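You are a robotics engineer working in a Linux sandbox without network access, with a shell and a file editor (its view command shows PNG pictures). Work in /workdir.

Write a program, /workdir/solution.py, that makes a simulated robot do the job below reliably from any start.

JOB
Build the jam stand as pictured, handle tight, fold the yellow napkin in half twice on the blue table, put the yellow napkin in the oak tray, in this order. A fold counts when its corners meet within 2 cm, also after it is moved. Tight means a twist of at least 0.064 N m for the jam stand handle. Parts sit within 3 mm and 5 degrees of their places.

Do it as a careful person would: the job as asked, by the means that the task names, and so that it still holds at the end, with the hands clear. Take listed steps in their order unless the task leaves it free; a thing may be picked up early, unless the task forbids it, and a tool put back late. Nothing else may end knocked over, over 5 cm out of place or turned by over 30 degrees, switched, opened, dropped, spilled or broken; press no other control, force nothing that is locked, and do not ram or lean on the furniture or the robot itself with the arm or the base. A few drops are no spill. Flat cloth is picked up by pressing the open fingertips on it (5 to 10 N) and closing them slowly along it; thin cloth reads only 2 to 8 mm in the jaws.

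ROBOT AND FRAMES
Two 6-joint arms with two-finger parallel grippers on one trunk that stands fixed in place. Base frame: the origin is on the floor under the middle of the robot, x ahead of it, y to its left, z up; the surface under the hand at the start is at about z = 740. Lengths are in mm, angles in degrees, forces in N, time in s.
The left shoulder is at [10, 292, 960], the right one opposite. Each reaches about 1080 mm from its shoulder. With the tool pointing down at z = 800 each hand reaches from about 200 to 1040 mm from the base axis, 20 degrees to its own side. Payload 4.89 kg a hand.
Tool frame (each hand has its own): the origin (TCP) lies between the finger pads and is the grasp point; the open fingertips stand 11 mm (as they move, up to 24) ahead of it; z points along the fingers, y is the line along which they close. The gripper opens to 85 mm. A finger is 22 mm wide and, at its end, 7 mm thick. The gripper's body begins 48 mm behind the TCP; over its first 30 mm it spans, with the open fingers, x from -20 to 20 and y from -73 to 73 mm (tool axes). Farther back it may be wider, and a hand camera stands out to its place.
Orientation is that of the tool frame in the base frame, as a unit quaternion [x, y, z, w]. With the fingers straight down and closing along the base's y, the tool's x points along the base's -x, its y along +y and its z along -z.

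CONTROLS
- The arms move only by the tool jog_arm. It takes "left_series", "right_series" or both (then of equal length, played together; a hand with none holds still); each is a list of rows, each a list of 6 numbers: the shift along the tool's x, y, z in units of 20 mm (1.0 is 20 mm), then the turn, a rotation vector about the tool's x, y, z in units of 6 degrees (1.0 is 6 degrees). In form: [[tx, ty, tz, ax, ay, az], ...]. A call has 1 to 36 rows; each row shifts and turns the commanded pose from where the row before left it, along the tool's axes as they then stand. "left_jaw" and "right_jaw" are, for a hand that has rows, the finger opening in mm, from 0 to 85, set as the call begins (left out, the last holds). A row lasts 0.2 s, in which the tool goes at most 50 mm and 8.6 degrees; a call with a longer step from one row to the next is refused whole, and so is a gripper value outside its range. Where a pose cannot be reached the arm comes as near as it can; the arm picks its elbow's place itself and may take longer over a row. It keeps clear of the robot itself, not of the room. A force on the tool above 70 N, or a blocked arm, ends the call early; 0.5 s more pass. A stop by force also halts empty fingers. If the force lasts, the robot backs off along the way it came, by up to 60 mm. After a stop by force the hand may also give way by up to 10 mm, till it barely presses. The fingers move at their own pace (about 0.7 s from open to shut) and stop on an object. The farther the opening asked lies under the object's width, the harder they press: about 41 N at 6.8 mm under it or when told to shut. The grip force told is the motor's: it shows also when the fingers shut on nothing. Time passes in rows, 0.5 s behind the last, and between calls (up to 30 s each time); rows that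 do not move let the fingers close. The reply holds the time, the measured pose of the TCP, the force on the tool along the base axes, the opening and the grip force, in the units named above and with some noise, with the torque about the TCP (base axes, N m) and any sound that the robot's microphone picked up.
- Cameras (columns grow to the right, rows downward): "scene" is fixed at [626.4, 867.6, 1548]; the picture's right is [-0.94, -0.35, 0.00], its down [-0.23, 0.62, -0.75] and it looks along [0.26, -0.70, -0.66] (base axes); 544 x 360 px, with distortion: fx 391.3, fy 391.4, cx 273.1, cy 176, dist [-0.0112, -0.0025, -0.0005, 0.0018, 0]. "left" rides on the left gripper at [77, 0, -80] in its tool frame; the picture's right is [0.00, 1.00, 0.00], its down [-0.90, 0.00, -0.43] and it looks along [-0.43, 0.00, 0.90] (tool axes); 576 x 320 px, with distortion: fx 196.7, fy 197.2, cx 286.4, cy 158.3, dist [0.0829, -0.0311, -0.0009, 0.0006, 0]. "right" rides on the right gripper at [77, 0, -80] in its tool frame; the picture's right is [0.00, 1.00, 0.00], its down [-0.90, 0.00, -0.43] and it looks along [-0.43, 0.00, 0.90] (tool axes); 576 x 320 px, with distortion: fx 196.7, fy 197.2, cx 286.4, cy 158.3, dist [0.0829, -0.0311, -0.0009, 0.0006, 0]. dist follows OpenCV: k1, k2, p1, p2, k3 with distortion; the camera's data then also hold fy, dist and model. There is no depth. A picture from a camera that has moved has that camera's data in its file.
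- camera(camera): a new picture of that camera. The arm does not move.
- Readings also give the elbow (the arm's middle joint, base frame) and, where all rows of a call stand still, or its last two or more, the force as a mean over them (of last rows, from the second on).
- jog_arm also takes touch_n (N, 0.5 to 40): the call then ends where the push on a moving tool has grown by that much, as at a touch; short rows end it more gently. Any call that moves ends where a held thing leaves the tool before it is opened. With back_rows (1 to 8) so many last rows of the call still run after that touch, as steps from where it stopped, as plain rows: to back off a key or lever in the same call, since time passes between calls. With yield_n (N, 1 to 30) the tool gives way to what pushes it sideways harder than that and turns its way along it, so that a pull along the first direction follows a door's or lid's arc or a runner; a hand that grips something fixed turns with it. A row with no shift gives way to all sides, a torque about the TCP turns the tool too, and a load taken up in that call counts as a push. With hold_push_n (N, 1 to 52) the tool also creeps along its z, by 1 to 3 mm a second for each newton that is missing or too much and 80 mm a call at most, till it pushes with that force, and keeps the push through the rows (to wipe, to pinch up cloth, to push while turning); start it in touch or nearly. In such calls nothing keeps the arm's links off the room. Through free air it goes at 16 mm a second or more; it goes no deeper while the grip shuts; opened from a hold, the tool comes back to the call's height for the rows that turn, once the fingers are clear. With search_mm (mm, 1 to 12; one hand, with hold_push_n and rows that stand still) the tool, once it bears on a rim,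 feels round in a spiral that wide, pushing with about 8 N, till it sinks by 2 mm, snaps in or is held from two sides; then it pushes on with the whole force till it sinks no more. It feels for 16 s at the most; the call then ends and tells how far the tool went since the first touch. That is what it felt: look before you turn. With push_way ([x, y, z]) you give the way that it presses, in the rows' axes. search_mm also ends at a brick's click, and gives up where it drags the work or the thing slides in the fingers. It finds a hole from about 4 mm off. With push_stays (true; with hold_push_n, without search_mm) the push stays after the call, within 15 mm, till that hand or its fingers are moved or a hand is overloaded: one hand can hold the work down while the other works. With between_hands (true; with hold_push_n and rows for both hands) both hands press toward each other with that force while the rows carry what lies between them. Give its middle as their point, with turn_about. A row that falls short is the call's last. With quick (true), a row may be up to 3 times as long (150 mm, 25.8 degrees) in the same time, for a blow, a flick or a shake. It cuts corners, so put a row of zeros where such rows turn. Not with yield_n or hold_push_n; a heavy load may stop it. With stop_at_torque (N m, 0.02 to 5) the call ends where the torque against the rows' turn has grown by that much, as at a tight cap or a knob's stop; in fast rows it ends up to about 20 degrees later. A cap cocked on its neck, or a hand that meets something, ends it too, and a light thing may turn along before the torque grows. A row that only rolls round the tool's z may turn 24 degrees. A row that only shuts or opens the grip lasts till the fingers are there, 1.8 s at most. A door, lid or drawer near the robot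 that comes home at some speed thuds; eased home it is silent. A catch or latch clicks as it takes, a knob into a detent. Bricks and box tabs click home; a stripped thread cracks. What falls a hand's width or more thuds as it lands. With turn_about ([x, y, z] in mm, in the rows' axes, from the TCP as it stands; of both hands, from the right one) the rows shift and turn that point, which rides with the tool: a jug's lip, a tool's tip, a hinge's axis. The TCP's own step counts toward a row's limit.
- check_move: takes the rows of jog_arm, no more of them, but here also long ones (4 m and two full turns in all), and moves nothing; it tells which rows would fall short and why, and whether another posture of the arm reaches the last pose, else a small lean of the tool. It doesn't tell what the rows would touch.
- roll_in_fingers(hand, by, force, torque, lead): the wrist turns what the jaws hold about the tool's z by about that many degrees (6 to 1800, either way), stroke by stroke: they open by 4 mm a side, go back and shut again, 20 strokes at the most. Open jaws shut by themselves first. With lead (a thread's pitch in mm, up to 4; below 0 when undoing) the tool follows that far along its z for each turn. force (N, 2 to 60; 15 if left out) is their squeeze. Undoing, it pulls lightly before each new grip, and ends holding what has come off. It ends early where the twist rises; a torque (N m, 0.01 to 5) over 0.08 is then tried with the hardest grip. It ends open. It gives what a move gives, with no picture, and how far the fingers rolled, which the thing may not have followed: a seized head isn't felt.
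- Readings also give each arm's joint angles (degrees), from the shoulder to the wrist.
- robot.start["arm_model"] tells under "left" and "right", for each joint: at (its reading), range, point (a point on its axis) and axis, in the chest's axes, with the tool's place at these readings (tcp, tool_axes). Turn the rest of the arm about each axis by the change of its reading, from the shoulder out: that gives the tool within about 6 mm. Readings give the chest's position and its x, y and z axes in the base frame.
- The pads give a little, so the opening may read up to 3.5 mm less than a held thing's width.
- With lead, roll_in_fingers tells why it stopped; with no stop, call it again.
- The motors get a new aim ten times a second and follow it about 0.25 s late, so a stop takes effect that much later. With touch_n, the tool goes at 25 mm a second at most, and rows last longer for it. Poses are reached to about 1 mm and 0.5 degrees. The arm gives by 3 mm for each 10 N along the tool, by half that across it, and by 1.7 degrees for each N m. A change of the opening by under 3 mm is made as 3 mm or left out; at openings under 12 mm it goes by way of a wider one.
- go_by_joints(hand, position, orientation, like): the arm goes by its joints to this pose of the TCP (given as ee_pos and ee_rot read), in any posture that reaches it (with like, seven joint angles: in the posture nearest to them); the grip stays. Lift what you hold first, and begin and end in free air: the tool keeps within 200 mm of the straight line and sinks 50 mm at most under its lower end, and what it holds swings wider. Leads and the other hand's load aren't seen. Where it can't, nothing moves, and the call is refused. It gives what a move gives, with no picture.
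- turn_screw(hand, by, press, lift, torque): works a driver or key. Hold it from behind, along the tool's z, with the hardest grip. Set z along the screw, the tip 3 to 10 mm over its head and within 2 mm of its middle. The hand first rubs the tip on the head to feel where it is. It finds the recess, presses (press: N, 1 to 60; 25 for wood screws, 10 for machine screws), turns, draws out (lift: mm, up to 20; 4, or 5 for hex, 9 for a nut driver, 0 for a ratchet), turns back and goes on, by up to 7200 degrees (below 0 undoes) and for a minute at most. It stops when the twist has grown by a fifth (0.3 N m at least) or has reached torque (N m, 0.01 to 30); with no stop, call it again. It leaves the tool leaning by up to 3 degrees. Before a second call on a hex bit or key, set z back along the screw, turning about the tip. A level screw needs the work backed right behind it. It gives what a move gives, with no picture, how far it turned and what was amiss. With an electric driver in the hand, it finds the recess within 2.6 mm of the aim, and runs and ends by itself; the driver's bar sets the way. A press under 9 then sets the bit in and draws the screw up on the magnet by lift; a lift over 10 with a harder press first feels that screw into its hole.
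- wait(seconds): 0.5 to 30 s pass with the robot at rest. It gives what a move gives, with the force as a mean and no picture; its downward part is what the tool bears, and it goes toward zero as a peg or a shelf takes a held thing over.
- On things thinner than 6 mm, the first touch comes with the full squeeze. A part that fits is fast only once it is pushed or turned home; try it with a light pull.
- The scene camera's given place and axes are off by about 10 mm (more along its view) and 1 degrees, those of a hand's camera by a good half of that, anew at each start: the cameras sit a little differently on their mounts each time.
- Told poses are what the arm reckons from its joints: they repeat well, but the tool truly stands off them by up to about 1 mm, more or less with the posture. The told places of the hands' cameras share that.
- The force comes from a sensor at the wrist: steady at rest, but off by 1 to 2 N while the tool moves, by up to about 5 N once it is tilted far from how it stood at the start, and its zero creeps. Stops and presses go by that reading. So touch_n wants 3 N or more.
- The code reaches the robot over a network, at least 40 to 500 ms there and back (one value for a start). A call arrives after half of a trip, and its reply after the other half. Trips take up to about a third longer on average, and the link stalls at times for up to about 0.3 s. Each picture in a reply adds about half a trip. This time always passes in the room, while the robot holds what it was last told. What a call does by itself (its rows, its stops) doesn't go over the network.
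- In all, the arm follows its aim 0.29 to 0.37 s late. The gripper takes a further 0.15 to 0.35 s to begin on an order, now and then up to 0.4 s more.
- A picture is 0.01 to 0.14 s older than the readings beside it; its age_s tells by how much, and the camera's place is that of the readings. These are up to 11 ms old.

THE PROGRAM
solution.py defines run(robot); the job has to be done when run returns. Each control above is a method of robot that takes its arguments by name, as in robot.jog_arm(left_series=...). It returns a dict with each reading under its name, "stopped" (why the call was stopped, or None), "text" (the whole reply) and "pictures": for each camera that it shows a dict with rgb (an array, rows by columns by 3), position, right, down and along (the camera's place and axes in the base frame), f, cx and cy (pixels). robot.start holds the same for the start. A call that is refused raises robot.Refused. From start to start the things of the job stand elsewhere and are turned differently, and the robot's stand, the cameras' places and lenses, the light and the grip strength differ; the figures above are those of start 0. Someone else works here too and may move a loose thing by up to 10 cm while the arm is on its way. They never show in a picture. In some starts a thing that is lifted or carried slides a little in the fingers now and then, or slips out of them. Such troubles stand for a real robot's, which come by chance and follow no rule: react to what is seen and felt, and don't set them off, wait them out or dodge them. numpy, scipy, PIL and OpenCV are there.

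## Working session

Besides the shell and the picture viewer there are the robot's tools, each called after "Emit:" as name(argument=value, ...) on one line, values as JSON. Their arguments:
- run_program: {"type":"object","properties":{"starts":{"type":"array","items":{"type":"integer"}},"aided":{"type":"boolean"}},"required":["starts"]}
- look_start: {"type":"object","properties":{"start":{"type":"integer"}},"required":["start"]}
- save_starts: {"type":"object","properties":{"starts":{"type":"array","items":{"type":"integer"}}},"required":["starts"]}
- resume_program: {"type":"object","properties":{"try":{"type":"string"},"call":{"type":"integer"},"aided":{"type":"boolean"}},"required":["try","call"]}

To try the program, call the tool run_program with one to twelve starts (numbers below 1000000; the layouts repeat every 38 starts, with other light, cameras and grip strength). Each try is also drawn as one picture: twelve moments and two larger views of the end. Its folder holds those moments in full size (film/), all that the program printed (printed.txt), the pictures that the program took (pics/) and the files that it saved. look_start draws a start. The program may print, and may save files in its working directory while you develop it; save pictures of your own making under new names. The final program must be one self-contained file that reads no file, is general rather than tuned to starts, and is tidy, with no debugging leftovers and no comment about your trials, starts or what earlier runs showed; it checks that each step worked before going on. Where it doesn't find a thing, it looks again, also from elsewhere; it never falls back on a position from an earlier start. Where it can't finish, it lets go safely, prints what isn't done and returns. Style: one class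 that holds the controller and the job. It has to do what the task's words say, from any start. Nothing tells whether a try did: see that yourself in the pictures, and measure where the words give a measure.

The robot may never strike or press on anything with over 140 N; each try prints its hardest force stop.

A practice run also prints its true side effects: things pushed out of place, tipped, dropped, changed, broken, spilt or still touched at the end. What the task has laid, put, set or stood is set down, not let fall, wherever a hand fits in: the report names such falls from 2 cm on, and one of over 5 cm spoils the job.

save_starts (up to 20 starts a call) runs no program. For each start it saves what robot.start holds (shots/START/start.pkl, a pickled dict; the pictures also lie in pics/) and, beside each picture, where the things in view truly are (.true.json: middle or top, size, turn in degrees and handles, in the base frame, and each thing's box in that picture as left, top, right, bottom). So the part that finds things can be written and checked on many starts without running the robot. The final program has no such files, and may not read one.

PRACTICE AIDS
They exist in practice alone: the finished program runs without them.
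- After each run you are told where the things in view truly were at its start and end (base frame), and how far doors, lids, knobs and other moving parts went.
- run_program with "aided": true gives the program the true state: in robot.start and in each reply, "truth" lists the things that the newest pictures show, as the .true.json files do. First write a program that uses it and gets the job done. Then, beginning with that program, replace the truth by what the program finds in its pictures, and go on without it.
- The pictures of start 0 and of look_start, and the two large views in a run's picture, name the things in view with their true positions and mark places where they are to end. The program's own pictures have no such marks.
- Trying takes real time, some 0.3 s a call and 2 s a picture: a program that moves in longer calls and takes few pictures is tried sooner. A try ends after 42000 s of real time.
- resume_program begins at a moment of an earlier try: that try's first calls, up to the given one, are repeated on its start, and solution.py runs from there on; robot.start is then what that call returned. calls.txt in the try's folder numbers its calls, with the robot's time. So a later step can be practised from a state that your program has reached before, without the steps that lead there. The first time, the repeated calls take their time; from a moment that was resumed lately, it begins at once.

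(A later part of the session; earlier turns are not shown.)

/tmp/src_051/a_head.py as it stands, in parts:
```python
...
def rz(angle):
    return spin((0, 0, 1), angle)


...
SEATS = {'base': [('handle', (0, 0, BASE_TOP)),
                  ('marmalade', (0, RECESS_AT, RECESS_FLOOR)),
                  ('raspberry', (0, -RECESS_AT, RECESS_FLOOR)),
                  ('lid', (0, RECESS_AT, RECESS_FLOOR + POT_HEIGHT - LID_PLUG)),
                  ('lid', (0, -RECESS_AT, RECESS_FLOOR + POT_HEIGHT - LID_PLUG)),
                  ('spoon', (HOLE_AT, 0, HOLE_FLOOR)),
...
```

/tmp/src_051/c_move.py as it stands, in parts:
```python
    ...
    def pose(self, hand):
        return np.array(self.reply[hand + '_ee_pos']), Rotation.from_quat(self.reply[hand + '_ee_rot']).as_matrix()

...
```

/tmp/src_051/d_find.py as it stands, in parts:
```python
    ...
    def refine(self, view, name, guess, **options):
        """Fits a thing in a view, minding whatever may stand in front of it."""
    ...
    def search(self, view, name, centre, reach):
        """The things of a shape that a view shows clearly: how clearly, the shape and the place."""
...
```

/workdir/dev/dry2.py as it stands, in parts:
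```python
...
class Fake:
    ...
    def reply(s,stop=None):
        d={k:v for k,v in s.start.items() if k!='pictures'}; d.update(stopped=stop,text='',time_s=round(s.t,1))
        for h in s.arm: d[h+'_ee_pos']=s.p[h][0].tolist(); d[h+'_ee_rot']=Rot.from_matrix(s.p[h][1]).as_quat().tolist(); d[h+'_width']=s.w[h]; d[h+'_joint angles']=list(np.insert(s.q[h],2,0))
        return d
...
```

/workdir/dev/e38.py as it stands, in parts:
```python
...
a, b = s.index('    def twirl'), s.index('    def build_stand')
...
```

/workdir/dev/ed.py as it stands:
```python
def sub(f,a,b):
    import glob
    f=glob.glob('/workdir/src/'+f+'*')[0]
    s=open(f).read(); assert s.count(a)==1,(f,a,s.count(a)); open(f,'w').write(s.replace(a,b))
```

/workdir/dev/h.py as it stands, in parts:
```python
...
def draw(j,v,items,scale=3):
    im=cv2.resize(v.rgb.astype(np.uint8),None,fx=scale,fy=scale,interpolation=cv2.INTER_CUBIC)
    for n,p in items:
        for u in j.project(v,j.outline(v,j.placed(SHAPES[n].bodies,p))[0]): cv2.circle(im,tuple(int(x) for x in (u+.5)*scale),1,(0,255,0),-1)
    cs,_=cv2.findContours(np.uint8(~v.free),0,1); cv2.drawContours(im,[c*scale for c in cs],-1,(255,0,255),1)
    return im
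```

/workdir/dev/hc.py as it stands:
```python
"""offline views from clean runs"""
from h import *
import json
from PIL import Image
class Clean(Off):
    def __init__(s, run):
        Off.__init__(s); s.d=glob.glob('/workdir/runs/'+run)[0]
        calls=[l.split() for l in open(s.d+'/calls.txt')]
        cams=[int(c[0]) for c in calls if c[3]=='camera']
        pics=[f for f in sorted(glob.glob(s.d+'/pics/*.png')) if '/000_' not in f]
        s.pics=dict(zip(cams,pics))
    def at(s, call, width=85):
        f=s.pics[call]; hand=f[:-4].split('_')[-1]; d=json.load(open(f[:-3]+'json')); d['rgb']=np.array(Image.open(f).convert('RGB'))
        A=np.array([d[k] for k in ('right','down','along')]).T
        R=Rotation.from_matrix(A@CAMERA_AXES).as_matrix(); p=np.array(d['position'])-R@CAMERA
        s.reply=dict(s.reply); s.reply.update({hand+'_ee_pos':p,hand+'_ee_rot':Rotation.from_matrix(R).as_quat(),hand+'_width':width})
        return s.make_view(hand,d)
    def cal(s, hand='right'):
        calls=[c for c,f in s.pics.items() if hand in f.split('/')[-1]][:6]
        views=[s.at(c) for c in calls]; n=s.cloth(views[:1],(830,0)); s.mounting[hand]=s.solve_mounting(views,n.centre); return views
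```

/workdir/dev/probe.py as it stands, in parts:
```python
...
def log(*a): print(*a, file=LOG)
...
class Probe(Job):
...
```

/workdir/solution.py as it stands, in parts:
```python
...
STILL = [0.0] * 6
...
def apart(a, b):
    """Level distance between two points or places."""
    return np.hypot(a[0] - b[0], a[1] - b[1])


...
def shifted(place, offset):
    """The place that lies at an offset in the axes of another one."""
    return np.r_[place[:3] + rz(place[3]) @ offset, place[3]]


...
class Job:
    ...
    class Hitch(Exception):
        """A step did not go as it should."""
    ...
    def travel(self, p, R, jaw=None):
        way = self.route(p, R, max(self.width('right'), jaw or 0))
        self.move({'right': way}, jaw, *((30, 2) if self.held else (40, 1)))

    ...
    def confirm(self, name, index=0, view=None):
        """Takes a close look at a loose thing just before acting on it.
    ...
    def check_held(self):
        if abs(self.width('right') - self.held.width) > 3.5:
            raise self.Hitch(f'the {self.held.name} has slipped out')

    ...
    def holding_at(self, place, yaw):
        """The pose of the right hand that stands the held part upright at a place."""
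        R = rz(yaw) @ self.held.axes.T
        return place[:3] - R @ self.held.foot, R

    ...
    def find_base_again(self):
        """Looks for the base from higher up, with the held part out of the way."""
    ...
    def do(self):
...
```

View /tmp/r0.png

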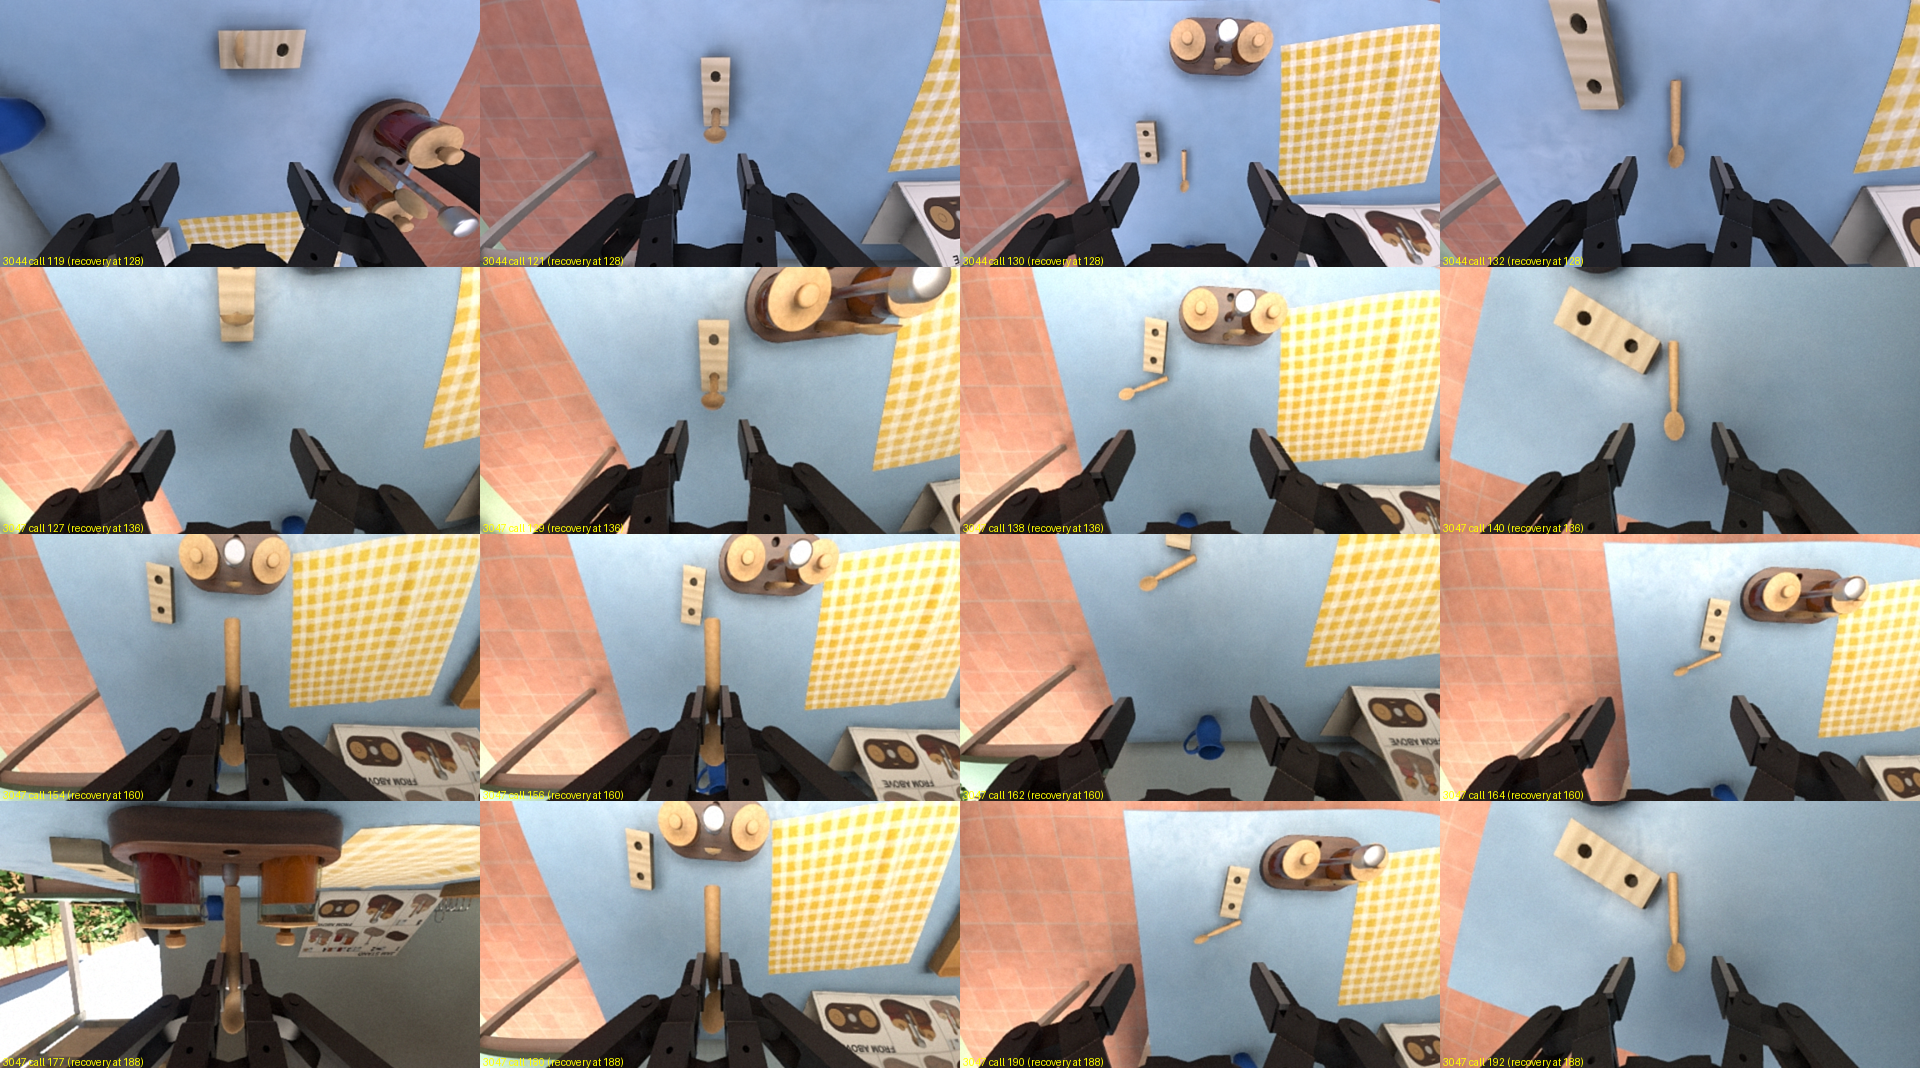

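```bash
cd /workdir/dev; sed -n '140,152p;168,181p;192,206p' ../runs/051_start3047/calls.txt | awk '{printf "%s:%s:%s ",$1,$2,substr($4,1,3)}'; echo; cat > v58.py <<'EOF'
from hc import *
j=Clean('051_start3047'); j.cal(); print(j.mounting['right'])
j.riders={'base':list(SEATS['base'][:6]),'block':[]}
ims=[]
for call in [c for c in sorted(j.pics) if 136<c<210]:
    v=j.at(call,11.7); p,R=j.pose('right')
    j.held=None; j.loose={f:[] for f in j.loose}
    if R[2,2]>-0.6 and p[0]<680:
        j.loose['base']=[np.array([694.3,-276,740,-3.])]
        axes=R.T@rz(0); j.held=SimpleNamespace(name='spoon',axes=axes,foot=-60*axes[:,2])
        for d in ((0,0,0,0),(1.5,0,0,0),(-1.5,0,0,0),(0,1.5,0,0),(0,0,0,1)):
            pl,s,m=j.refine(v,'base',j.loose['base'][0]+d,play=(6,6,0,3),reach=3); print(call,p,d,pl,'%.2f %.2f'%(s,m))
        ims.append(draw(j,v,[('base',j.loose['base'][0])],2))
    else:
        f=j.search(v,'base',np.array([700,-280.]),150); print(call,p,'search',[(round(a,2),c) for a,b,c in f])
Image.fromarray(np.vstack(ims[:2])).save('/tmp/a.png')
EOF
python v58.py
```

```text
140:389.9:cam 141:392.1:jog 142:395.3:jog 143:397.5:jog 144:399.3:jog 145:408.5:jog 146:408.7:cam 147:410.6:jog 148:415.5:jog 149:415.7:cam 150:423.2:jog 151:423.4:cam 152:425.4:jog 168:472.9:jog 169:474.8:jog 170:476.6:jog 171:485.7:jog 172:485.9:cam 173:487.9:jog 174:492.7:jog 175:492.9:cam 176:500.4:jog 177:500.6:cam 178:502.6:jog 179:507.5:jog 180:507.7:cam 181:513.0:jog 192:544.9:cam 193:547.0:jog 194:550.4:jog 195:552.5:jog 196:554.3:jog 197:563.6:jog 198:563.8:cam 199:565.7:jog 200:570.6:jog 201:570.8:cam 202:578.4:jog 203:578.6:cam 204:580.3:jog 205:584.3:jog 206:586.1:jog 
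[ 3.88  1.16 -5.7  -0.26  0.56  0.4 ]
138 [ 810.32 -338.52 1008.33] search [(np.float64(0.39), array([ 694.06, -276.17,  740.  ,   -3.82]))]
140 [ 841.52 -482.66  835.46] search []
146 [ 642.88 -273.74  849.99] (0, 0, 0, 0) [ 692.6  -276.92  740.     -2.28] 0.47 0.48
146 [ 642.88 -273.74  849.99] (1.5, 0, 0, 0) [ 692.87 -276.98  740.     -2.08] 0.42 0.48
146 [ 642.88 -273.74  849.99] (-1.5, 0, 0, 0) [ 692.42 -276.94  740.     -2.53] 0.48 0.43
146 [ 642.88 -273.74  849.99] (0, 1.5, 0, 0) [ 692.5  -276.7   740.     -2.42] 0.47 0.44
146 [ 642.88 -273.74  849.99] (0, 0, 0, 1) [ 692.76 -277.39  740.     -1.78] 0.49 0.46
149 [ 804.97 -276.05 1019.77] search []
151 [ 642.94 -273.27  850.14] (0, 0, 0, 0) [ 692.38 -277.06  740.     -2.41] 0.48 0.44
151 [ 642.94 -273.27  850.14] (1.5, 0, 0, 0) [ 693.7  -276.46  740.     -2.43] 0.36 0.51
151 [ 642.94 -273.27  850.14] (-1.5, 0, 0, 0) [ 692.1  -277.02  740.     -2.66] 0.49 0.47
151 [ 642.94 -273.27  850.14] (0, 1.5, 0, 0) [ 692.36 -276.98  740.     -2.4 ] 0.47 0.44
151 [ 642.94 -273.27  850.14] (0, 0, 0, 1) [ 692.41 -277.75  740.     -1.94] 0.51 0.52
154 [ 804.79 -278.09 1020.18] search []
156 [ 804.79 -376.1  1019.22] search [(np.float64(0.45), array([ 694.53, -276.68,  740.  ,   -3.62]))]
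162 [ 908.52 -400.01 1017.5 ] search []
164 [ 785.08 -499.77 1009.41] search [(np.float64(0.48), array([ 694.42, -276.2 ,  740.  ,   -3.79]))]
166 [ 842.28 -478.72  836.22] search []
172 [ 643.2  -273.7   849.07] (0, 0, 0, 0) [ 692.32 -277.02  740.     -2.7 ] 0.52 0.55
172 [ 643.2  -273.7   849.07] (1.5, 0, 0, 0) [ 693.69 -276.49  740.     -2.44] 0.35 0.43
172 [ 643.2  -273.7   849.07] (-1.5, 0, 0, 0) [ 692.31 -276.95  740.     -2.65] 0.50 0.53
172 [ 643.2  -273.7   849.07] (0, 1.5, 0, 0) [ 692.33 -276.86  740.     -2.81] 0.52 0.56
172 [ 643.2  -273.7   849.07] (0, 0, 0, 1) [ 692.38 -277.21  740.     -2.02] 0.54 0.57
175 [ 806.14 -275.34 1019.74] search [(np.float64(0.39), array([ 694.37, -277.03,  740.  ,   -3.81]))]
177 [ 642.09 -274.6   850.07] (0, 0, 0, 0) [ 693.7  -276.56  740.     -3.02] 0.33 0.57
177 [ 642.09 -274.6   850.07] (1.5, 0, 0, 0) [ 691.75 -277.31  740.     -2.22] 0.51 0.42
177 [ 642.09 -274.6   850.07] (-1.5, 0, 0, 0) [ 691.56 -277.27  740.     -2.52] 0.52 0.43
177 [ 642.09 -274.6   850.07] (0, 1.5, 0, 0) [ 693.63 -276.43  740.     -3.06] 0.32 0.50
177 [ 642.09 -274.6   850.07] (0, 0, 0, 1) [ 691.35 -277.46  740.     -1.7 ] 0.56 0.57
180 [ 805.52 -276.23 1020.81] search [(np.float64(0.38), array([ 694.35, -276.54,  740.  ,   -3.76]))]
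190 [ 785.26 -499.13 1008.61] search [(np.float64(0.49), array([ 694.32, -276.29,  740.  ,   -3.65]))]
192 [ 842.44 -479.27  836.24] search []
198 [ 641.14 -275.52  849.3 ] (0, 0, 0, 0) [ 690.82 -279.4   740.     -2.26] 0.45 0.59
198 [ 641.14 -275.52  849.3 ] (1.5, 0, 0, 0) [ 690.38 -279.49  740.     -2.77] 0.35 0.54
198 [ 641.14 -275.52  849.3 ] (-1.5, 0, 0, 0) [ 691.2  -277.64  740.     -2.11] 0.52 0.51
198 [ 641.14 -275.52  849.3 ] (0, 1.5, 0, 0) [ 691.29 -277.58  740.     -2.07] 0.51 0.51
198 [ 641.14 -275.52  849.3 ] (0, 0, 0, 1) [ 691.51 -279.66  740.     -0.95] 0.45 0.61
201 [ 805.01 -275.54 1019.31] search []
203 [ 641.71 -274.69  850.35] (0, 0, 0, 0) [ 692.15 -277.01  740.     -2.56] 0.49 0.47
203 [ 641.71 -274.69  850.35] (1.5, 0, 0, 0) [ 694.48 -276.5   740.     -2.98] 0.32 0.56
203 [ 641.71 -274.69  850.35] (-1.5, 0, 0, 0) [ 692.08 -277.    740.     -2.49] 0.48 0.45
203 [ 641.71 -274.69  850.35] (0, 1.5, 0, 0) [ 692.28 -276.66  740.     -2.55] 0.49 0.44
203 [ 641.71 -274.69  850.35] (0, 0, 0, 1) [ 692.28 -277.11  740.     -1.58] 0.48 0.52
208 [ 586.15 -274.57  829.59] (0, 0, 0, 0) [ 689.97 -279.57  740.     -2.06] 0.66 0.63
208 [ 586.15 -274.57  829.59] (1.5, 0, 0, 0) [ 690.42 -279.51  740.     -2.11] 0.66 0.62
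208 [ 586.15 -274.57  829.59] (-1.5, 0, 0, 0) [ 689.14 -279.74  740.     -2.  ] 0.66 0.66
208 [ 586.15 -274.57  829.59] (0, 1.5, 0, 0) [ 688.41 -273.16  740.     -2.5 ] 0.66 0.70
208 [ 586.15 -274.57  829.59] (0, 0, 0, 1) [ 689.59 -279.87  740.     -1.59] 0.66 0.62
```

View /tmp/a.png

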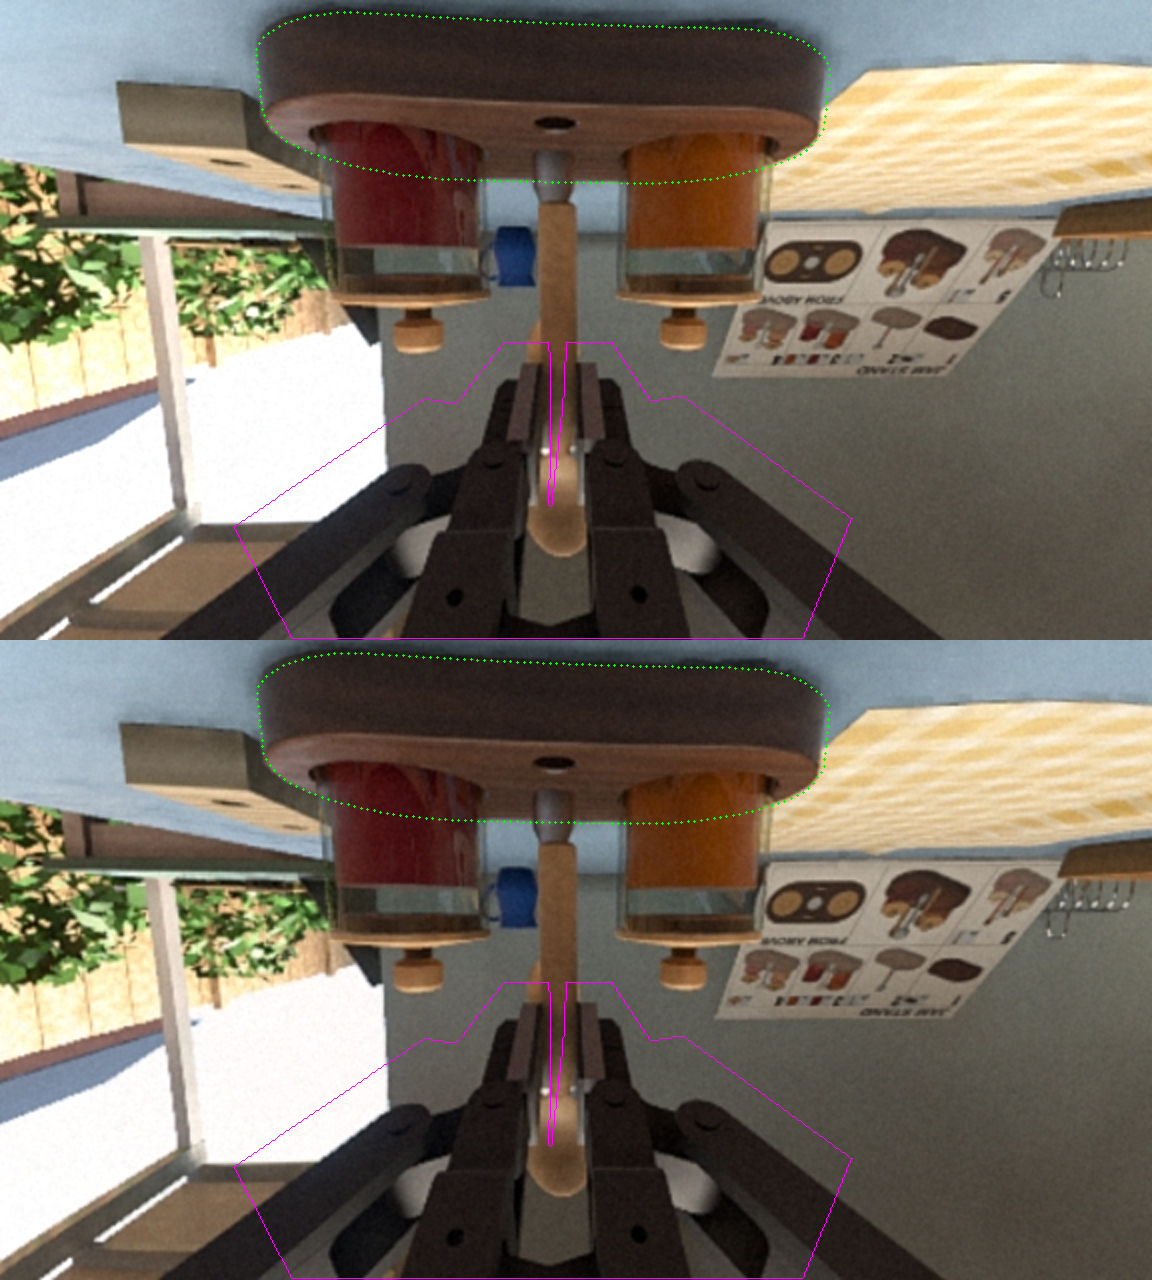

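```bash
cd /workdir/dev && cat > /tmp/e5.py <<'EOF'
from ed import sub
sub('e_', '''        """Carries the held part to above its seat, looks at the base again and gives the pose that seats it."""
        self.check_held()
        for _ in range(2):
            base = self.loose['base'][0]
            p, R = self.holding_at(shifted(base, offset), base[3] + yaw)
            self.travel(p + hover, R)
            self.check_held()
            try:
                base = self.confirm('base')
                return self.holding_at(shifted(base, offset), base[3] + yaw)
            except self.Hitch:
                self.find_base_again()
''', '''        """Carries the held part to above its seat, looks at the base again and gives the pose that seats it.

        Where the close look fails, the base is looked for from above, and that view decides whether it has moved.
        """
        self.check_held()
        unmoved = False
        for _ in range(3):
            base = self.loose['base'][0]
            p, R = self.holding_at(shifted(base, offset), base[3] + yaw)
            self.travel(p + hover, R)
            self.check_held()
            if unmoved:
                return p, R
            try:
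                base = self.confirm('base')
                return self.holding_at(shifted(base, offset), base[3] + yaw)
            except self.Hitch:
                self.find_base_again()
                unmoved = apart(self.loose['base'][0], base) < 3
''')
EOF
PYTHONPATH=. python /tmp/e5.py && cd .. && awk 'length>120' src/*.py; cat > dev/inj8.py <<'EOF'
# dev only: stand only; one spoon is let fall at a random row of its carry
class Inj(Probe):
    drop_in = None
    def grip(self, name, *a):
        Probe.grip(self, name, *a)
        self.drop_in = None
        if name in self.drops and self.rng.random() < (1 if self.seen.get(name) else 0.5):
            self.drops.remove(name); self.drop_in = int(self.rng.integers(5, 27)); log('INJECT drop', name, 'after rows', self.drop_in)
        self.seen[name] = 1
    def jog(self, rows, jaw, **o):
        if self.held and self.drop_in is not None and 'right' in rows and 'touch_n' not in o:
            if len(rows['right']) >= self.drop_in or len(rows['right']) > 12:
                k, self.drop_in = min(self.drop_in, len(rows['right'])), None
                Probe.jog(self, {'right': rows['right'][:k]}, jaw, **o)
                Probe.jog(self, {'right': [STILL] * 2}, self.held.width + 9)
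                Probe.jog(self, {'right': [STILL] * 2}, max(self.held.width - 11, 0))
                raise self.Hitch('injected drop')
            self.drop_in -= len(rows['right'])
        return Probe.jog(self, rows, jaw, **o)
    def fold_once(self): raise KeyboardInterrupt
def run(robot):
    j = Inj(robot); j.rng = np.random.default_rng(int(abs(sum(robot.start['right_ee_pos'])) * 10) + int(robot.start['pictures']['scene']['rgb'].sum() % 1000))
    j.drops = ['spoon']; j.seen = {}
    try: j.do()
    except KeyboardInterrupt: print('stand done')
    except Exception: log('FAILED', traceback.format_exc()); print(traceback.format_exc()[-600:])
    log('END', j.reply['time_s'])
EOF
cat src/[a-y]_*.py dev/probe.py dev/inj8.py > solution.py; python -m py_compile solution.py
```

```text
(no output)
```

Emit:
run_program(starts=[3047,2017,2018,2019,2020,2021,2022,2023,2024,2025], aided=true)

```text
start 3047: the program ran to its end; ended at 622 s after 202 calls; force stops 0; side effects: jam spoon2 on the floor; picture: runs/052_start3047/film.png
truly, at the start (base frame, mm): jam stand base middle [695.0, -276.0, 755.0], turned -92.0 degrees; marmalade pot middle [866.0, -183.0, 770.0], turned -91.0 degrees; jam pot lid middle [887.0, -259.0, 754.0], turned -92.0 degrees; raspberry jam pot middle [802.0, -283.0, 770.0], turned -86.0 degrees; jam pot lid middle [903.0, -359.0, 754.0], turned -64.0 degrees; jam spoon middle [720.0, -414.0, 804.0], turned -99.0 degrees; jam spoon middle [771.0, -422.0, 804.0], turned -99.0 degrees; jam stand handle middle [1006.0, -234.0, 751.0], turned 177.0 degrees; yellow napkin middle [835.0, 25.0, 741.0], its own corners [[637.0, 177.0, 741.0], [679.0, -172.0, 741.0], [1034.0, -129.0, 741.0], [991.0, 221.0, 741.0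]], 99% lying open; blue table top [960.0, 20.0, 740.0], turned -90.0 degrees; napkin tray top [881.0, 395.0, 745.0], turned -89.0 degrees; spoon block middle [745.0, -418.0, 751.0], turned -99.0 degrees; oak tray middle [881.0, 395.0, 757.0], turned -89.0 degrees
truly, at the end (base frame, mm): jam stand base middle [695.0, -275.0, 755.0], turned -93.0 degrees; marmalade pot middle [698.0, -221.0, 783.0], turned -139.0 degrees; jam pot lid middle [698.0, -222.0, 821.0], turned -137.0 degrees; raspberry jam pot middle [693.0, -329.0, 783.0], turned -44.0 degrees; jam pot lid middle [693.0, -328.0, 821.0], turned -22.0 degrees; jam spoon middle [727.0, -276.0, 804.0], turned -92.0 degrees; jam spoon middle [169.0, 254.0, 6.0], turned 77.0 degrees; jam stand handle middle [695.0, -275.0, 820.0], turned -35.0 degrees; yellow napkin middle [835.0, 25.0, 741.0], its own corners [[637.0, 177.0, 741.0], [679.0, -172.0, 741.0], [1034.0, -129.0, 741.0], [991.0, 221.0, 741.0]], 99% lying open; blue table top [960.0, 20.0, 740.0], turned -90.0 degrees; napkin tray top [881.0, 395.0, 745.0], turned -89.0 degrees; spoon block middle [745.0, -418.0, 751.0], turned -99.0 degrees; oak tray middle [881.0, 395.0, 757.0], turned -89.0 degrees
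Not done: building the jam stand, the first fold, the second fold, laying the napkin in the tray (not found: spoon).

start 2017: the program ran to its end; ended at 657 s after 220 calls; force stops 0; side effects: none; picture: runs/052_start2017/film.png
truly, at the start (base frame, mm): jam stand base middle [684.0, -273.0, 755.0], turned -89.0 degrees; marmalade pot middle [793.0, -251.0, 770.0], turned -86.0 degrees; jam pot lid middle [913.0, -189.0, 754.0], turned -73.0 degrees; raspberry jam pot middle [804.0, -328.0, 770.0], turned -84.0 degrees; jam pot lid middle [835.0, -411.0, 754.0], turned -102.0 degrees; jam spoon middle [703.0, -433.0, 804.0], turned -91.0 degrees; jam spoon middle [755.0, -433.0, 804.0], turned -91.0 degrees; jam stand handle middle [1019.0, -276.0, 751.0], turned 164.0 degrees; yellow napkin middle [835.0, 25.0, 741.0], its own corners [[637.0, 177.0, 741.0], [679.0, -172.0, 741.0], [1034.0, -129.0, 741.0], [991.0, 221.0, 741.0]], 99% lying open; blue table top [960.0, 20.0, 740.0], turned -90.0 degrees; napkin tray top [939.0, 374.0, 745.0], turned -91.0 degrees; spoon block middle [729.0, -433.0, 751.0], turned -91.0 degrees
truly, at the end (base frame, mm): jam stand base middle [683.0, -273.0, 755.0], turned -89.0 degrees; marmalade pot middle [682.0, -220.0, 783.0], turned -130.0 degrees; jam pot lid middle [683.0, -326.0, 821.0], turned -25.0 degrees; raspberry jam pot middle [683.0, -326.0, 783.0], turned -38.0 degrees; jam pot lid middle [682.0, -220.0, 821.0], turned -134.0 degrees; jam spoon middle [715.0, -272.0, 804.0], turned -89.0 degrees; jam spoon middle [733.0, -432.0, 768.0], turned -151.0 degrees; jam stand handle middle [683.0, -273.0, 820.0], turned -31.0 degrees; yellow napkin middle [835.0, 25.0, 741.0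], its own corners [[637.0, 177.0, 741.0], [679.0, -172.0, 741.0], [1034.0, -129.0, 741.0], [991.0, 221.0, 741.0]], 99% lying open; blue table top [960.0, 20.0, 740.0], turned -90.0 degrees; napkin tray top [939.0, 374.0, 745.0], turned -91.0 degrees; spoon block middle [729.0, -433.0, 751.0], turned -91.0 degrees
Not done: building the jam stand, the first fold, the second fold, laying the napkin in the tray (not found: spoon).

start 2018: the program ran to its end; ended at 644 s after 220 calls; force stops 0; side effects: none; picture: runs/052_start2018/film.png
truly, at the start (base frame, mm): jam stand base middle [682.0, -297.0, 755.0], turned -92.0 degrees; marmalade pot middle [806.0, -239.0, 770.0], turned -96.0 degrees; jam pot lid middle [882.0, -289.0, 754.0], turned -87.0 degrees; raspberry jam pot middle [808.0, -329.0, 770.0], turned -89.0 degrees; jam pot lid middle [963.0, -352.0, 754.0], turned -106.0 degrees; jam spoon middle [852.0, -455.0, 804.0], turned -90.0 degrees; jam spoon middle [904.0, -455.0, 804.0], turned -90.0 degrees; jam stand handle middle [955.0, -234.0, 751.0], turned -169.0 degrees; yellow napkin middle [835.0, 25.0, 741.0], its own corners [[637.0, 177.0, 741.0], [679.0, -172.0, 741.0], [1034.0, -129.0, 741.0], [991.0, 221.0, 741.0]], 99% lying open; blue table top [960.0, 20.0, 740.0], turned -90.0 degrees; napkin tray top [763.0, 411.0, 745.0], turned -86.0 degrees; oak tray middle [763.0, 411.0, 757.0], turned -86.0 degrees
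truly, at the end (base frame, mm): jam stand base middle [682.0, -298.0, 755.0], turned -92.0 degrees; marmalade pot middle [685.0, -244.0, 783.0], turned -142.0 degrees; jam pot lid middle [685.0, -245.0, 821.0], turned -134.0 degrees; raspberry jam pot middle [681.0, -352.0, 783.0], turned -46.0 degrees; jam pot lid middle [681.0, -351.0, 821.0], turned -48.0 degrees; jam spoon middle [780.0, -377.0, 798.0], turned -90.0 degrees; jam spoon middle [715.0, -299.0, 804.0], turned -92.0 degrees; jam stand handle middle [682.0, -298.0, 820.0], turned -26.0 degrees; yellow napkin middle [835.0, 25.0, 741.0], its own corners [[637.0, 177.0, 741.0], [679.0, -172.0, 741.0], [1034.0, -129.0, 741.0], [991.0, 221.0, 741.0]], 99% lying open; blue table top [960.0, 20.0, 740.0], turned -90.0 degrees; napkin tray top [763.0, 411.0, 745.0], turned -86.0 degrees; oak tray middle [763.0, 411.0, 757.0], turned -86.0 degrees; spoon block middle [878.0, -455.0, 751.0], turned -90.0 degrees
Not done: building the jam stand, the first fold, the second fold, laying the napkin in the tray (not found: spoon).

start 2019: the program ran to its end; ended at 741 s after 231 calls; force stops 0; side effects: none; picture: runs/052_start2019/film.png
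truly, at the start (base frame, mm): jam stand base middle [687.0, -299.0, 755.0], turned -86.0 degrees; marmalade pot middle [802.0, -210.0, 770.0], turned -85.0 degrees; jam pot lid middle [884.0, -252.0, 754.0], turned -100.0 degrees; raspberry jam pot middle [806.0, -311.0, 770.0], turned -87.0 degrees; jam pot lid middle [926.0, -402.0, 754.0], turned -114.0 degrees; jam spoon middle [739.0, -436.0, 804.0], turned -93.0 degrees; jam spoon middle [790.0, -438.0, 804.0], turned -93.0 degrees; jam stand handle middle [1002.0, -214.0, 751.0], turned -139.0 degrees; yellow napkin middle [835.0, 25.0, 741.0], its own corners [[637.0, 177.0, 741.0], [679.0, -172.0, 741.0], [1034.0, -129.0, 741.0], [991.0, 221.0, 741.0]], 99% lying open; blue table top [960.0, 20.0, 740.0], turned -90.0 degrees; napkin tray top [890.0, 406.0, 745.0], turned -66.0 degrees; spoon block middle [765.0, -437.0, 751.0], turned -93.0 degrees; oak tray middle [890.0, 406.0, 757.0], turned -66.0 degrees
truly, at the end (base frame, mm): jam stand base middle [687.0, -301.0, 755.0], turned -86.0 degrees; marmalade pot middle [683.0, -247.0, 783.0], turned -126.0 degrees; jam pot lid middle [684.0, -248.0, 821.0], turned -141.0 degrees; raspberry jam pot middle [691.0, -354.0, 783.0], turned -38.0 degrees; jam pot lid middle [691.0, -353.0, 821.0], turned -67.0 degrees; jam spoon middle [719.0, -299.0, 804.0], turned -85.0 degrees; jam spoon middle [675.0, -321.0, 820.0], turned -88.0 degrees; jam stand handle middle [687.0, -301.0, 820.0], turned -40.0 degrees; yellow napkin middle [835.0, 25.0, 741.0], its own corners [[637.0, 177.0, 741.0], [679.0, -172.0, 741.0], [1034.0, -129.0, 741.0], [991.0, 221.0, 741.0]], 99% lying open; blue table top [960.0, 20.0, 740.0], turned -90.0 degrees; napkin tray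 top [890.0, 406.0, 745.0], turned -66.0 degrees; spoon block middle [765.0, -437.0, 751.0], turned -93.0 degrees; oak tray middle [890.0, 406.0, 757.0], turned -66.0 degrees
Not done: building the jam stand, the first fold, the second fold, laying the napkin in the tray (not found: spoon).

start 2020: the program ran to its end; ended at 603 s after 201 calls; force stops 0; side effects: none; picture: runs/052_start2020/film.png
truly, at the start (base frame, mm): jam stand base middle [672.0, -300.0, 755.0], turned -87.0 degrees; marmalade pot middle [865.0, -198.0, 770.0], turned -96.0 degrees; jam pot lid middle [889.0, -283.0, 754.0], turned -86.0 degrees; raspberry jam pot middle [804.0, -333.0, 770.0], turned -88.0 degrees; jam pot lid middle [920.0, -392.0, 754.0], turned -95.0 degrees; jam spoon middle [791.0, -435.0, 804.0], turned -95.0 degrees; jam spoon middle [843.0, -440.0, 804.0], turned -95.0 degrees; jam stand handle middle [978.0, -275.0, 751.0], turned -163.0 degrees; yellow napkin middle [835.0, 25.0, 741.0], its own corners [[637.0, 177.0, 741.0], [679.0, -172.0, 741.0], [1034.0, -129.0, 741.0], [991.0, 221.0, 741.0]], 99% lying open; blue table top [960.0, 20.0, 740.0], turned -90.0 degrees; napkin tray top [904.0, 417.0, 745.0], turned -74.0 degrees
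truly, at the end (base frame, mm): jam stand base middle [670.0, -301.0, 755.0], turned -87.0 degrees; marmalade pot middle [668.0, -248.0, 783.0], turned -138.0 degrees; jam pot lid middle [667.0, -248.0, 821.0], turned -130.0 degrees; raspberry jam pot middle [673.0, -354.0, 783.0], turned -40.0 degrees; jam pot lid middle [673.0, -353.0, 821.0], turned -76.0 degrees; jam spoon middle [729.0, -346.0, 798.0], turned -90.0 degrees; jam spoon middle [843.0, -440.0, 804.0], turned -95.0 degrees; jam stand handle middle [670.0, -301.0, 820.0], turned -30.0 degrees; yellow napkin middle [835.0, 25.0, 741.0], its own corners [[637.0, 177.0, 741.0], [679.0, -172.0, 741.0], [1034.0, -129.0, 741.0], [991.0, 221.0, 741.0]], 99% lying open; blue table top [960.0, 20.0, 740.0], turned -90.0 degrees; napkin tray top [904.0, 417.0, 745.0], turned -74.0 degrees; spoon block middle [817.0, -438.0, 751.0], turned -95.0 degrees; oak tray middle [904.0, 417.0, 757.0], turned -74.0 degrees
Not done: building the jam stand, the first fold, the second fold, laying the napkin in the tray (not found: spoon).

start 2021: the program ran to its end; ended at 767 s after 262 calls; force stops 0; side effects: none; picture: runs/052_start2021/film.png
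truly, at the start (base frame, mm): jam stand base middle [695.0, -276.0, 755.0], turned -92.0 degrees; marmalade pot middle [866.0, -183.0, 770.0], turned -91.0 degrees; jam pot lid middle [887.0, -259.0, 754.0], turned -92.0 degrees; raspberry jam pot middle [802.0, -283.0, 770.0], turned -86.0 degrees; jam pot lid middle [903.0, -359.0, 754.0], turned -64.0 degrees; jam spoon middle [720.0, -414.0, 804.0], turned -99.0 degrees; jam spoon middle [771.0, -422.0, 804.0], turned -99.0 degrees; jam stand handle middle [1006.0, -234.0, 751.0], turned 177.0 degrees; yellow napkin middle [835.0, 25.0, 741.0], its own corners [[637.0, 177.0, 741.0], [679.0, -172.0, 741.0], [1034.0, -129.0, 741.0], [991.0, 221.0, 741.0]], 99% lying open; blue table top [960.0, 20.0, 740.0], turned -90.0 degrees; napkin tray top [881.0, 395.0, 745.0], turned -89.0 degrees; spoon block middle [745.0, -418.0, 751.0], turned -99.0 degrees
truly, at the end (base frame, mm): jam stand base middle [695.0, -276.0, 755.0], turned -93.0 degrees; marmalade pot middle [697.0, -223.0, 783.0], turned -140.0 degrees; jam pot lid middle [697.0, -224.0, 821.0], turned -139.0 degrees; raspberry jam pot middle [693.0, -329.0, 783.0], turned -44.0 degrees; jam pot lid middle [692.0, -329.0, 821.0], turned -15.0 degrees; jam spoon middle [726.0, -277.0, 804.0], turned -92.0 degrees; jam spoon middle [659.0, -276.0, 790.0], turned -78.0 degrees; jam stand handle middle [695.0, -276.0, 820.0], turned -100.0 degrees; yellow napkin middle [835.0, 25.0, 741.0], its own corners [[637.0, 177.0, 741.0], [679.0, -172.0, 741.0], [1034.0, -129.0, 741.0], [991.0, 221.0, 741.0]], 99% lying open; blue table top [960.0, 20.0, 740.0], turned -90.0 degrees; napkin tray top [881.0, 395.0, 745.0], turned -89.0 degrees; spoon block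 middle [745.0, -418.0, 751.0], turned -99.0 degrees; oak tray middle [881.0, 395.0, 757.0], turned -89.0 degrees
Not done: building the jam stand, the first fold, the second fold, laying the napkin in the tray (not found: spoon).

start 2022: the program ran to its end; ended at 752 s after 250 calls; force stops 0; side effects: jam spoon2 on the floor; picture: runs/052_start2022/film.png
truly, at the start (base frame, mm): jam stand base middle [673.0, -339.0, 755.0], turned -94.0 degrees; marmalade pot middle [803.0, -200.0, 770.0], turned -80.0 degrees; jam pot lid middle [854.0, -296.0, 754.0], turned -84.0 degrees; raspberry jam pot middle [774.0, -337.0, 770.0], turned -84.0 degrees; jam pot lid middle [942.0, -409.0, 754.0], turned -97.0 degrees; jam spoon middle [779.0, -446.0, 804.0], turned -89.0 degrees; jam spoon middle [831.0, -445.0, 804.0], turned -89.0 degrees; jam stand handle middle [963.0, -209.0, 751.0], turned 178.0 degrees; yellow napkin middle [835.0, 25.0, 741.0], its own corners [[637.0, 177.0, 741.0], [679.0, -172.0, 741.0], [1034.0, -129.0, 741.0], [991.0, 221.0, 741.0]], 99% lying open; blue table top [960.0, 20.0, 740.0], turned -90.0 degrees; napkin tray top [955.0, 385.0, 745.0], turned -91.0 degrees; spoon block middle [805.0, -446.0, 751.0], turned -89.0 degrees
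truly, at the end (base frame, mm): jam stand base middle [673.0, -338.0, 755.0], turned -94.0 degrees; marmalade pot middle [677.0, -285.0, 783.0], turned -130.0 degrees; jam pot lid middle [677.0, -285.0, 821.0], turned -135.0 degrees; raspberry jam pot middle [669.0, -392.0, 783.0], turned -69.0 degrees; jam pot lid middle [669.0, -391.0, 821.0], turned -54.0 degrees; jam spoon middle [705.0, -341.0, 804.0], turned -95.0 degrees; jam spoon middle [733.0, -482.0, 6.0], turned -123.0 degrees; jam stand handle middle [673.0, -338.0, 820.0], turned -26.0 degrees; yellow napkin middle [835.0, 25.0, 741.0], its own corners [[637.0, 177.0, 741.0], [679.0, -172.0, 741.0], [1034.0, -129.0, 741.0], [991.0, 221.0, 741.0]], 99% lying open; blue table top [960.0, 20.0, 740.0], turned -90.0 degrees; napkin tray top [955.0, 385.0, 745.0], turned -91.0 degrees; spoon block middle [805.0, -445.0, 751.0], turned -89.0 degrees
Not done: building the jam stand, the first fold, the second fold, laying the napkin in the tray (not found: spoon).

start 2023: the program ran to its end; ended at 725 s after 262 calls; force stops 0; side effects: none; picture: runs/052_start2023/film.png
truly, at the start (base frame, mm): jam stand base middle [688.0, -317.0, 755.0], turned -90.0 degrees; marmalade pot middle [800.0, -236.0, 770.0], turned -76.0 degrees; jam pot lid middle [909.0, -254.0, 754.0], turned -107.0 degrees; raspberry jam pot middle [785.0, -315.0, 770.0], turned -88.0 degrees; jam pot lid middle [960.0, -398.0, 754.0], turned -76.0 degrees; jam spoon middle [840.0, -456.0, 804.0], turned -66.0 degrees; jam spoon middle [887.0, -434.0, 804.0], turned -66.0 degrees; jam stand handle middle [999.0, -230.0, 751.0], turned 164.0 degrees; yellow napkin middle [835.0, 25.0, 741.0],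 its own corners [[637.0, 177.0, 741.0], [679.0, -172.0, 741.0], [1034.0, -129.0, 741.0], [991.0, 221.0, 741.0]], 99% lying open; blue table top [960.0, 20.0, 740.0], turned -90.0 degrees; napkin tray top [879.0, 431.0, 745.0], turned -68.0 degrees; spoon block middle [863.0, -445.0, 751.0], turned -66.0 degrees; oak tray middle [879.0, 431.0, 757.0], turned -68.0 degrees
truly, at the end (base frame, mm): jam stand base middle [687.0, -317.0, 755.0], turned -91.0 degrees; marmalade pot middle [688.0, -263.0, 783.0], turned -106.0 degrees; jam pot lid middle [689.0, -264.0, 821.0], turned -152.0 degrees; raspberry jam pot middle [687.0, -370.0, 783.0], turned -45.0 degrees; jam pot lid middle [687.0, -369.0, 821.0], turned 44.0 degrees; jam spoon middle [767.0, -269.0, 746.0], turned 2.0 degrees; jam spoon middle [957.0, -462.0, 746.0], turned 116.0 degrees; jam stand handle middle [687.0, -317.0, 820.0], turned -27.0 degrees; yellow napkin middle [835.0, 25.0, 741.0], its own corners [[637.0, 177.0, 741.0], [679.0, -172.0, 741.0], [1034.0, -129.0, 741.0], [991.0, 221.0, 741.0]], 99% lying open; blue table top [960.0, 20.0, 740.0], turned -90.0 degrees; napkin tray top [879.0, 431.0, 745.0], turned -68.0 degrees; spoon block middle [864.0, -445.0, 751.0], turned -66.0 degrees; oak tray middle [879.0, 431.0, 757.0], turned -68.0 degrees
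Not done: building the jam stand, the first fold, the second fold, laying the napkin in the tray (a fallen spoon can not be brought into the far hole).

start 2024: the program ran to its end; ended at 475 s after 159 calls; force stops 0; side effects: none; picture: runs/052_start2024/film.png
truly, at the start (base frame, mm): jam stand base middle [682.0, -292.0, 755.0], turned -88.0 degrees; marmalade pot middle [782.0, -214.0, 770.0], turned -79.0 degrees; jam pot lid middle [950.0, -184.0, 754.0], turned -116.0 degrees; raspberry jam pot middle [799.0, -340.0, 770.0], turned -79.0 degrees; jam pot lid middle [893.0, -285.0, 754.0], turned -55.0 degrees; jam spoon middle [725.0, -443.0, 804.0], turned -94.0 degrees; jam spoon middle [777.0, -446.0, 804.0], turned -94.0 degrees; jam stand handle middle [980.0, -304.0, 751.0], turned 172.0 degrees; yellow napkin middle [835.0, 25.0, 741.0], its own corners [[637.0, 177.0, 741.0], [679.0, -172.0, 741.0], [1034.0, -129.0, 741.0], [991.0, 221.0, 741.0]], 99% lying open; blue table top [960.0, 20.0, 740.0], turned -90.0 degrees; napkin tray top [856.0, 398.0, 745.0], turned -106.0 degrees; spoon block middle [751.0, -445.0, 751.0], turned -94.0 degrees
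truly, at the end (base frame, mm): jam stand base middle [681.0, -291.0, 755.0], turned -88.0 degrees; marmalade pot middle [680.0, -238.0, 783.0], turned -122.0 degrees; jam pot lid middle [683.0, -344.0, 821.0], turned -69.0 degrees; raspberry jam pot middle [683.0, -345.0, 783.0], turned -32.0 degrees; jam pot lid middle [680.0, -238.0, 821.0], turned -99.0 degrees; jam spoon middle [649.0, -293.0, 804.0], turned -88.0 degrees; jam spoon middle [714.0, -291.0, 804.0], turned -88.0 degrees; jam stand handle middle [681.0, -291.0, 820.0], turned -27.0 degrees; yellow napkin middle [835.0, 25.0, 741.0], its own corners [[637.0, 177.0, 741.0], [679.0, -172.0, 741.0], [1034.0, -129.0, 741.0], [991.0, 221.0, 741.0]], 99% lying open; blue table top [960.0, 20.0, 740.0], turned -90.0 degrees; napkin tray top [856.0, 398.0, 745.0], turned -106.0 degrees; spoon block middle [751.0, -445.0, 751.0], turned -94.0 degrees; oak tray middle [856.0, 398.0, 757.0], turned -106.0 degrees
stand done

start 2025: the program ran to its end; ended at 569 s after 216 calls; force stops 0; side effects: none; picture: runs/052_start2025/film.png
truly, at the start (base frame, mm): jam stand base middle [690.0, -272.0, 755.0], turned -93.0 degrees; marmalade pot middle [802.0, -249.0, 770.0], turned -91.0 degrees; jam pot lid middle [879.0, -261.0, 754.0], turned -98.0 degrees; raspberry jam pot middle [794.0, -324.0, 770.0], turned -94.0 degrees; jam pot lid middle [919.0, -349.0, 754.0], turned -99.0 degrees; jam spoon middle [717.0, -423.0, 804.0], turned -80.0 degrees; jam spoon middle [768.0, -414.0, 804.0], turned -80.0 degrees; jam stand handle middle [952.0, -220.0, 751.0], turned -175.0 degrees; yellow napkin middle [835.0, 25.0, 741.0], its own corners [[637.0, 177.0, 741.0], [679.0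, -172.0, 741.0], [1034.0, -129.0, 741.0], [991.0, 221.0, 741.0]], 99% lying open; blue table top [960.0, 20.0, 740.0], turned -90.0 degrees; napkin tray top [847.0, 379.0, 745.0], turned -83.0 degrees; spoon block middle [743.0, -419.0, 751.0], turned -80.0 degrees
truly, at the end (base frame, mm): jam stand base middle [690.0, -272.0, 755.0], turned -93.0 degrees; marmalade pot middle [693.0, -219.0, 783.0], turned -122.0 degrees; jam pot lid middle [693.0, -219.0, 821.0], turned -147.0 degrees; raspberry jam pot middle [686.0, -325.0, 783.0], turned -53.0 degrees; jam pot lid middle [686.0, -325.0, 821.0], turned -57.0 degrees; jam spoon middle [773.0, -234.0, 757.0], turned 126.0 degrees; jam spoon middle [722.0, -274.0, 804.0], turned -93.0 degrees; jam stand handle middle [690.0, -272.0, 820.0], turned -23.0 degrees; yellow napkin middle [835.0, 25.0, 741.0], its own corners [[637.0, 177.0, 741.0], [679.0, -172.0, 741.0], [1034.0, -129.0, 741.0], [991.0, 221.0, 741.0]], 99% lying open; blue table top [960.0, 20.0, 740.0], turned -90.0 degrees; napkin tray top [847.0, 379.0, 745.0], turned -83.0 degrees; spoon block middle [743.0, -419.0, 751.0], turned -80.0 degrees; oak tray middle [847.0, 379.0, 757.0], turned -83.0 degrees
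Not done: building the jam stand, the first fold, the second fold, laying the napkin in the tray (the spoon does not lie still).
```

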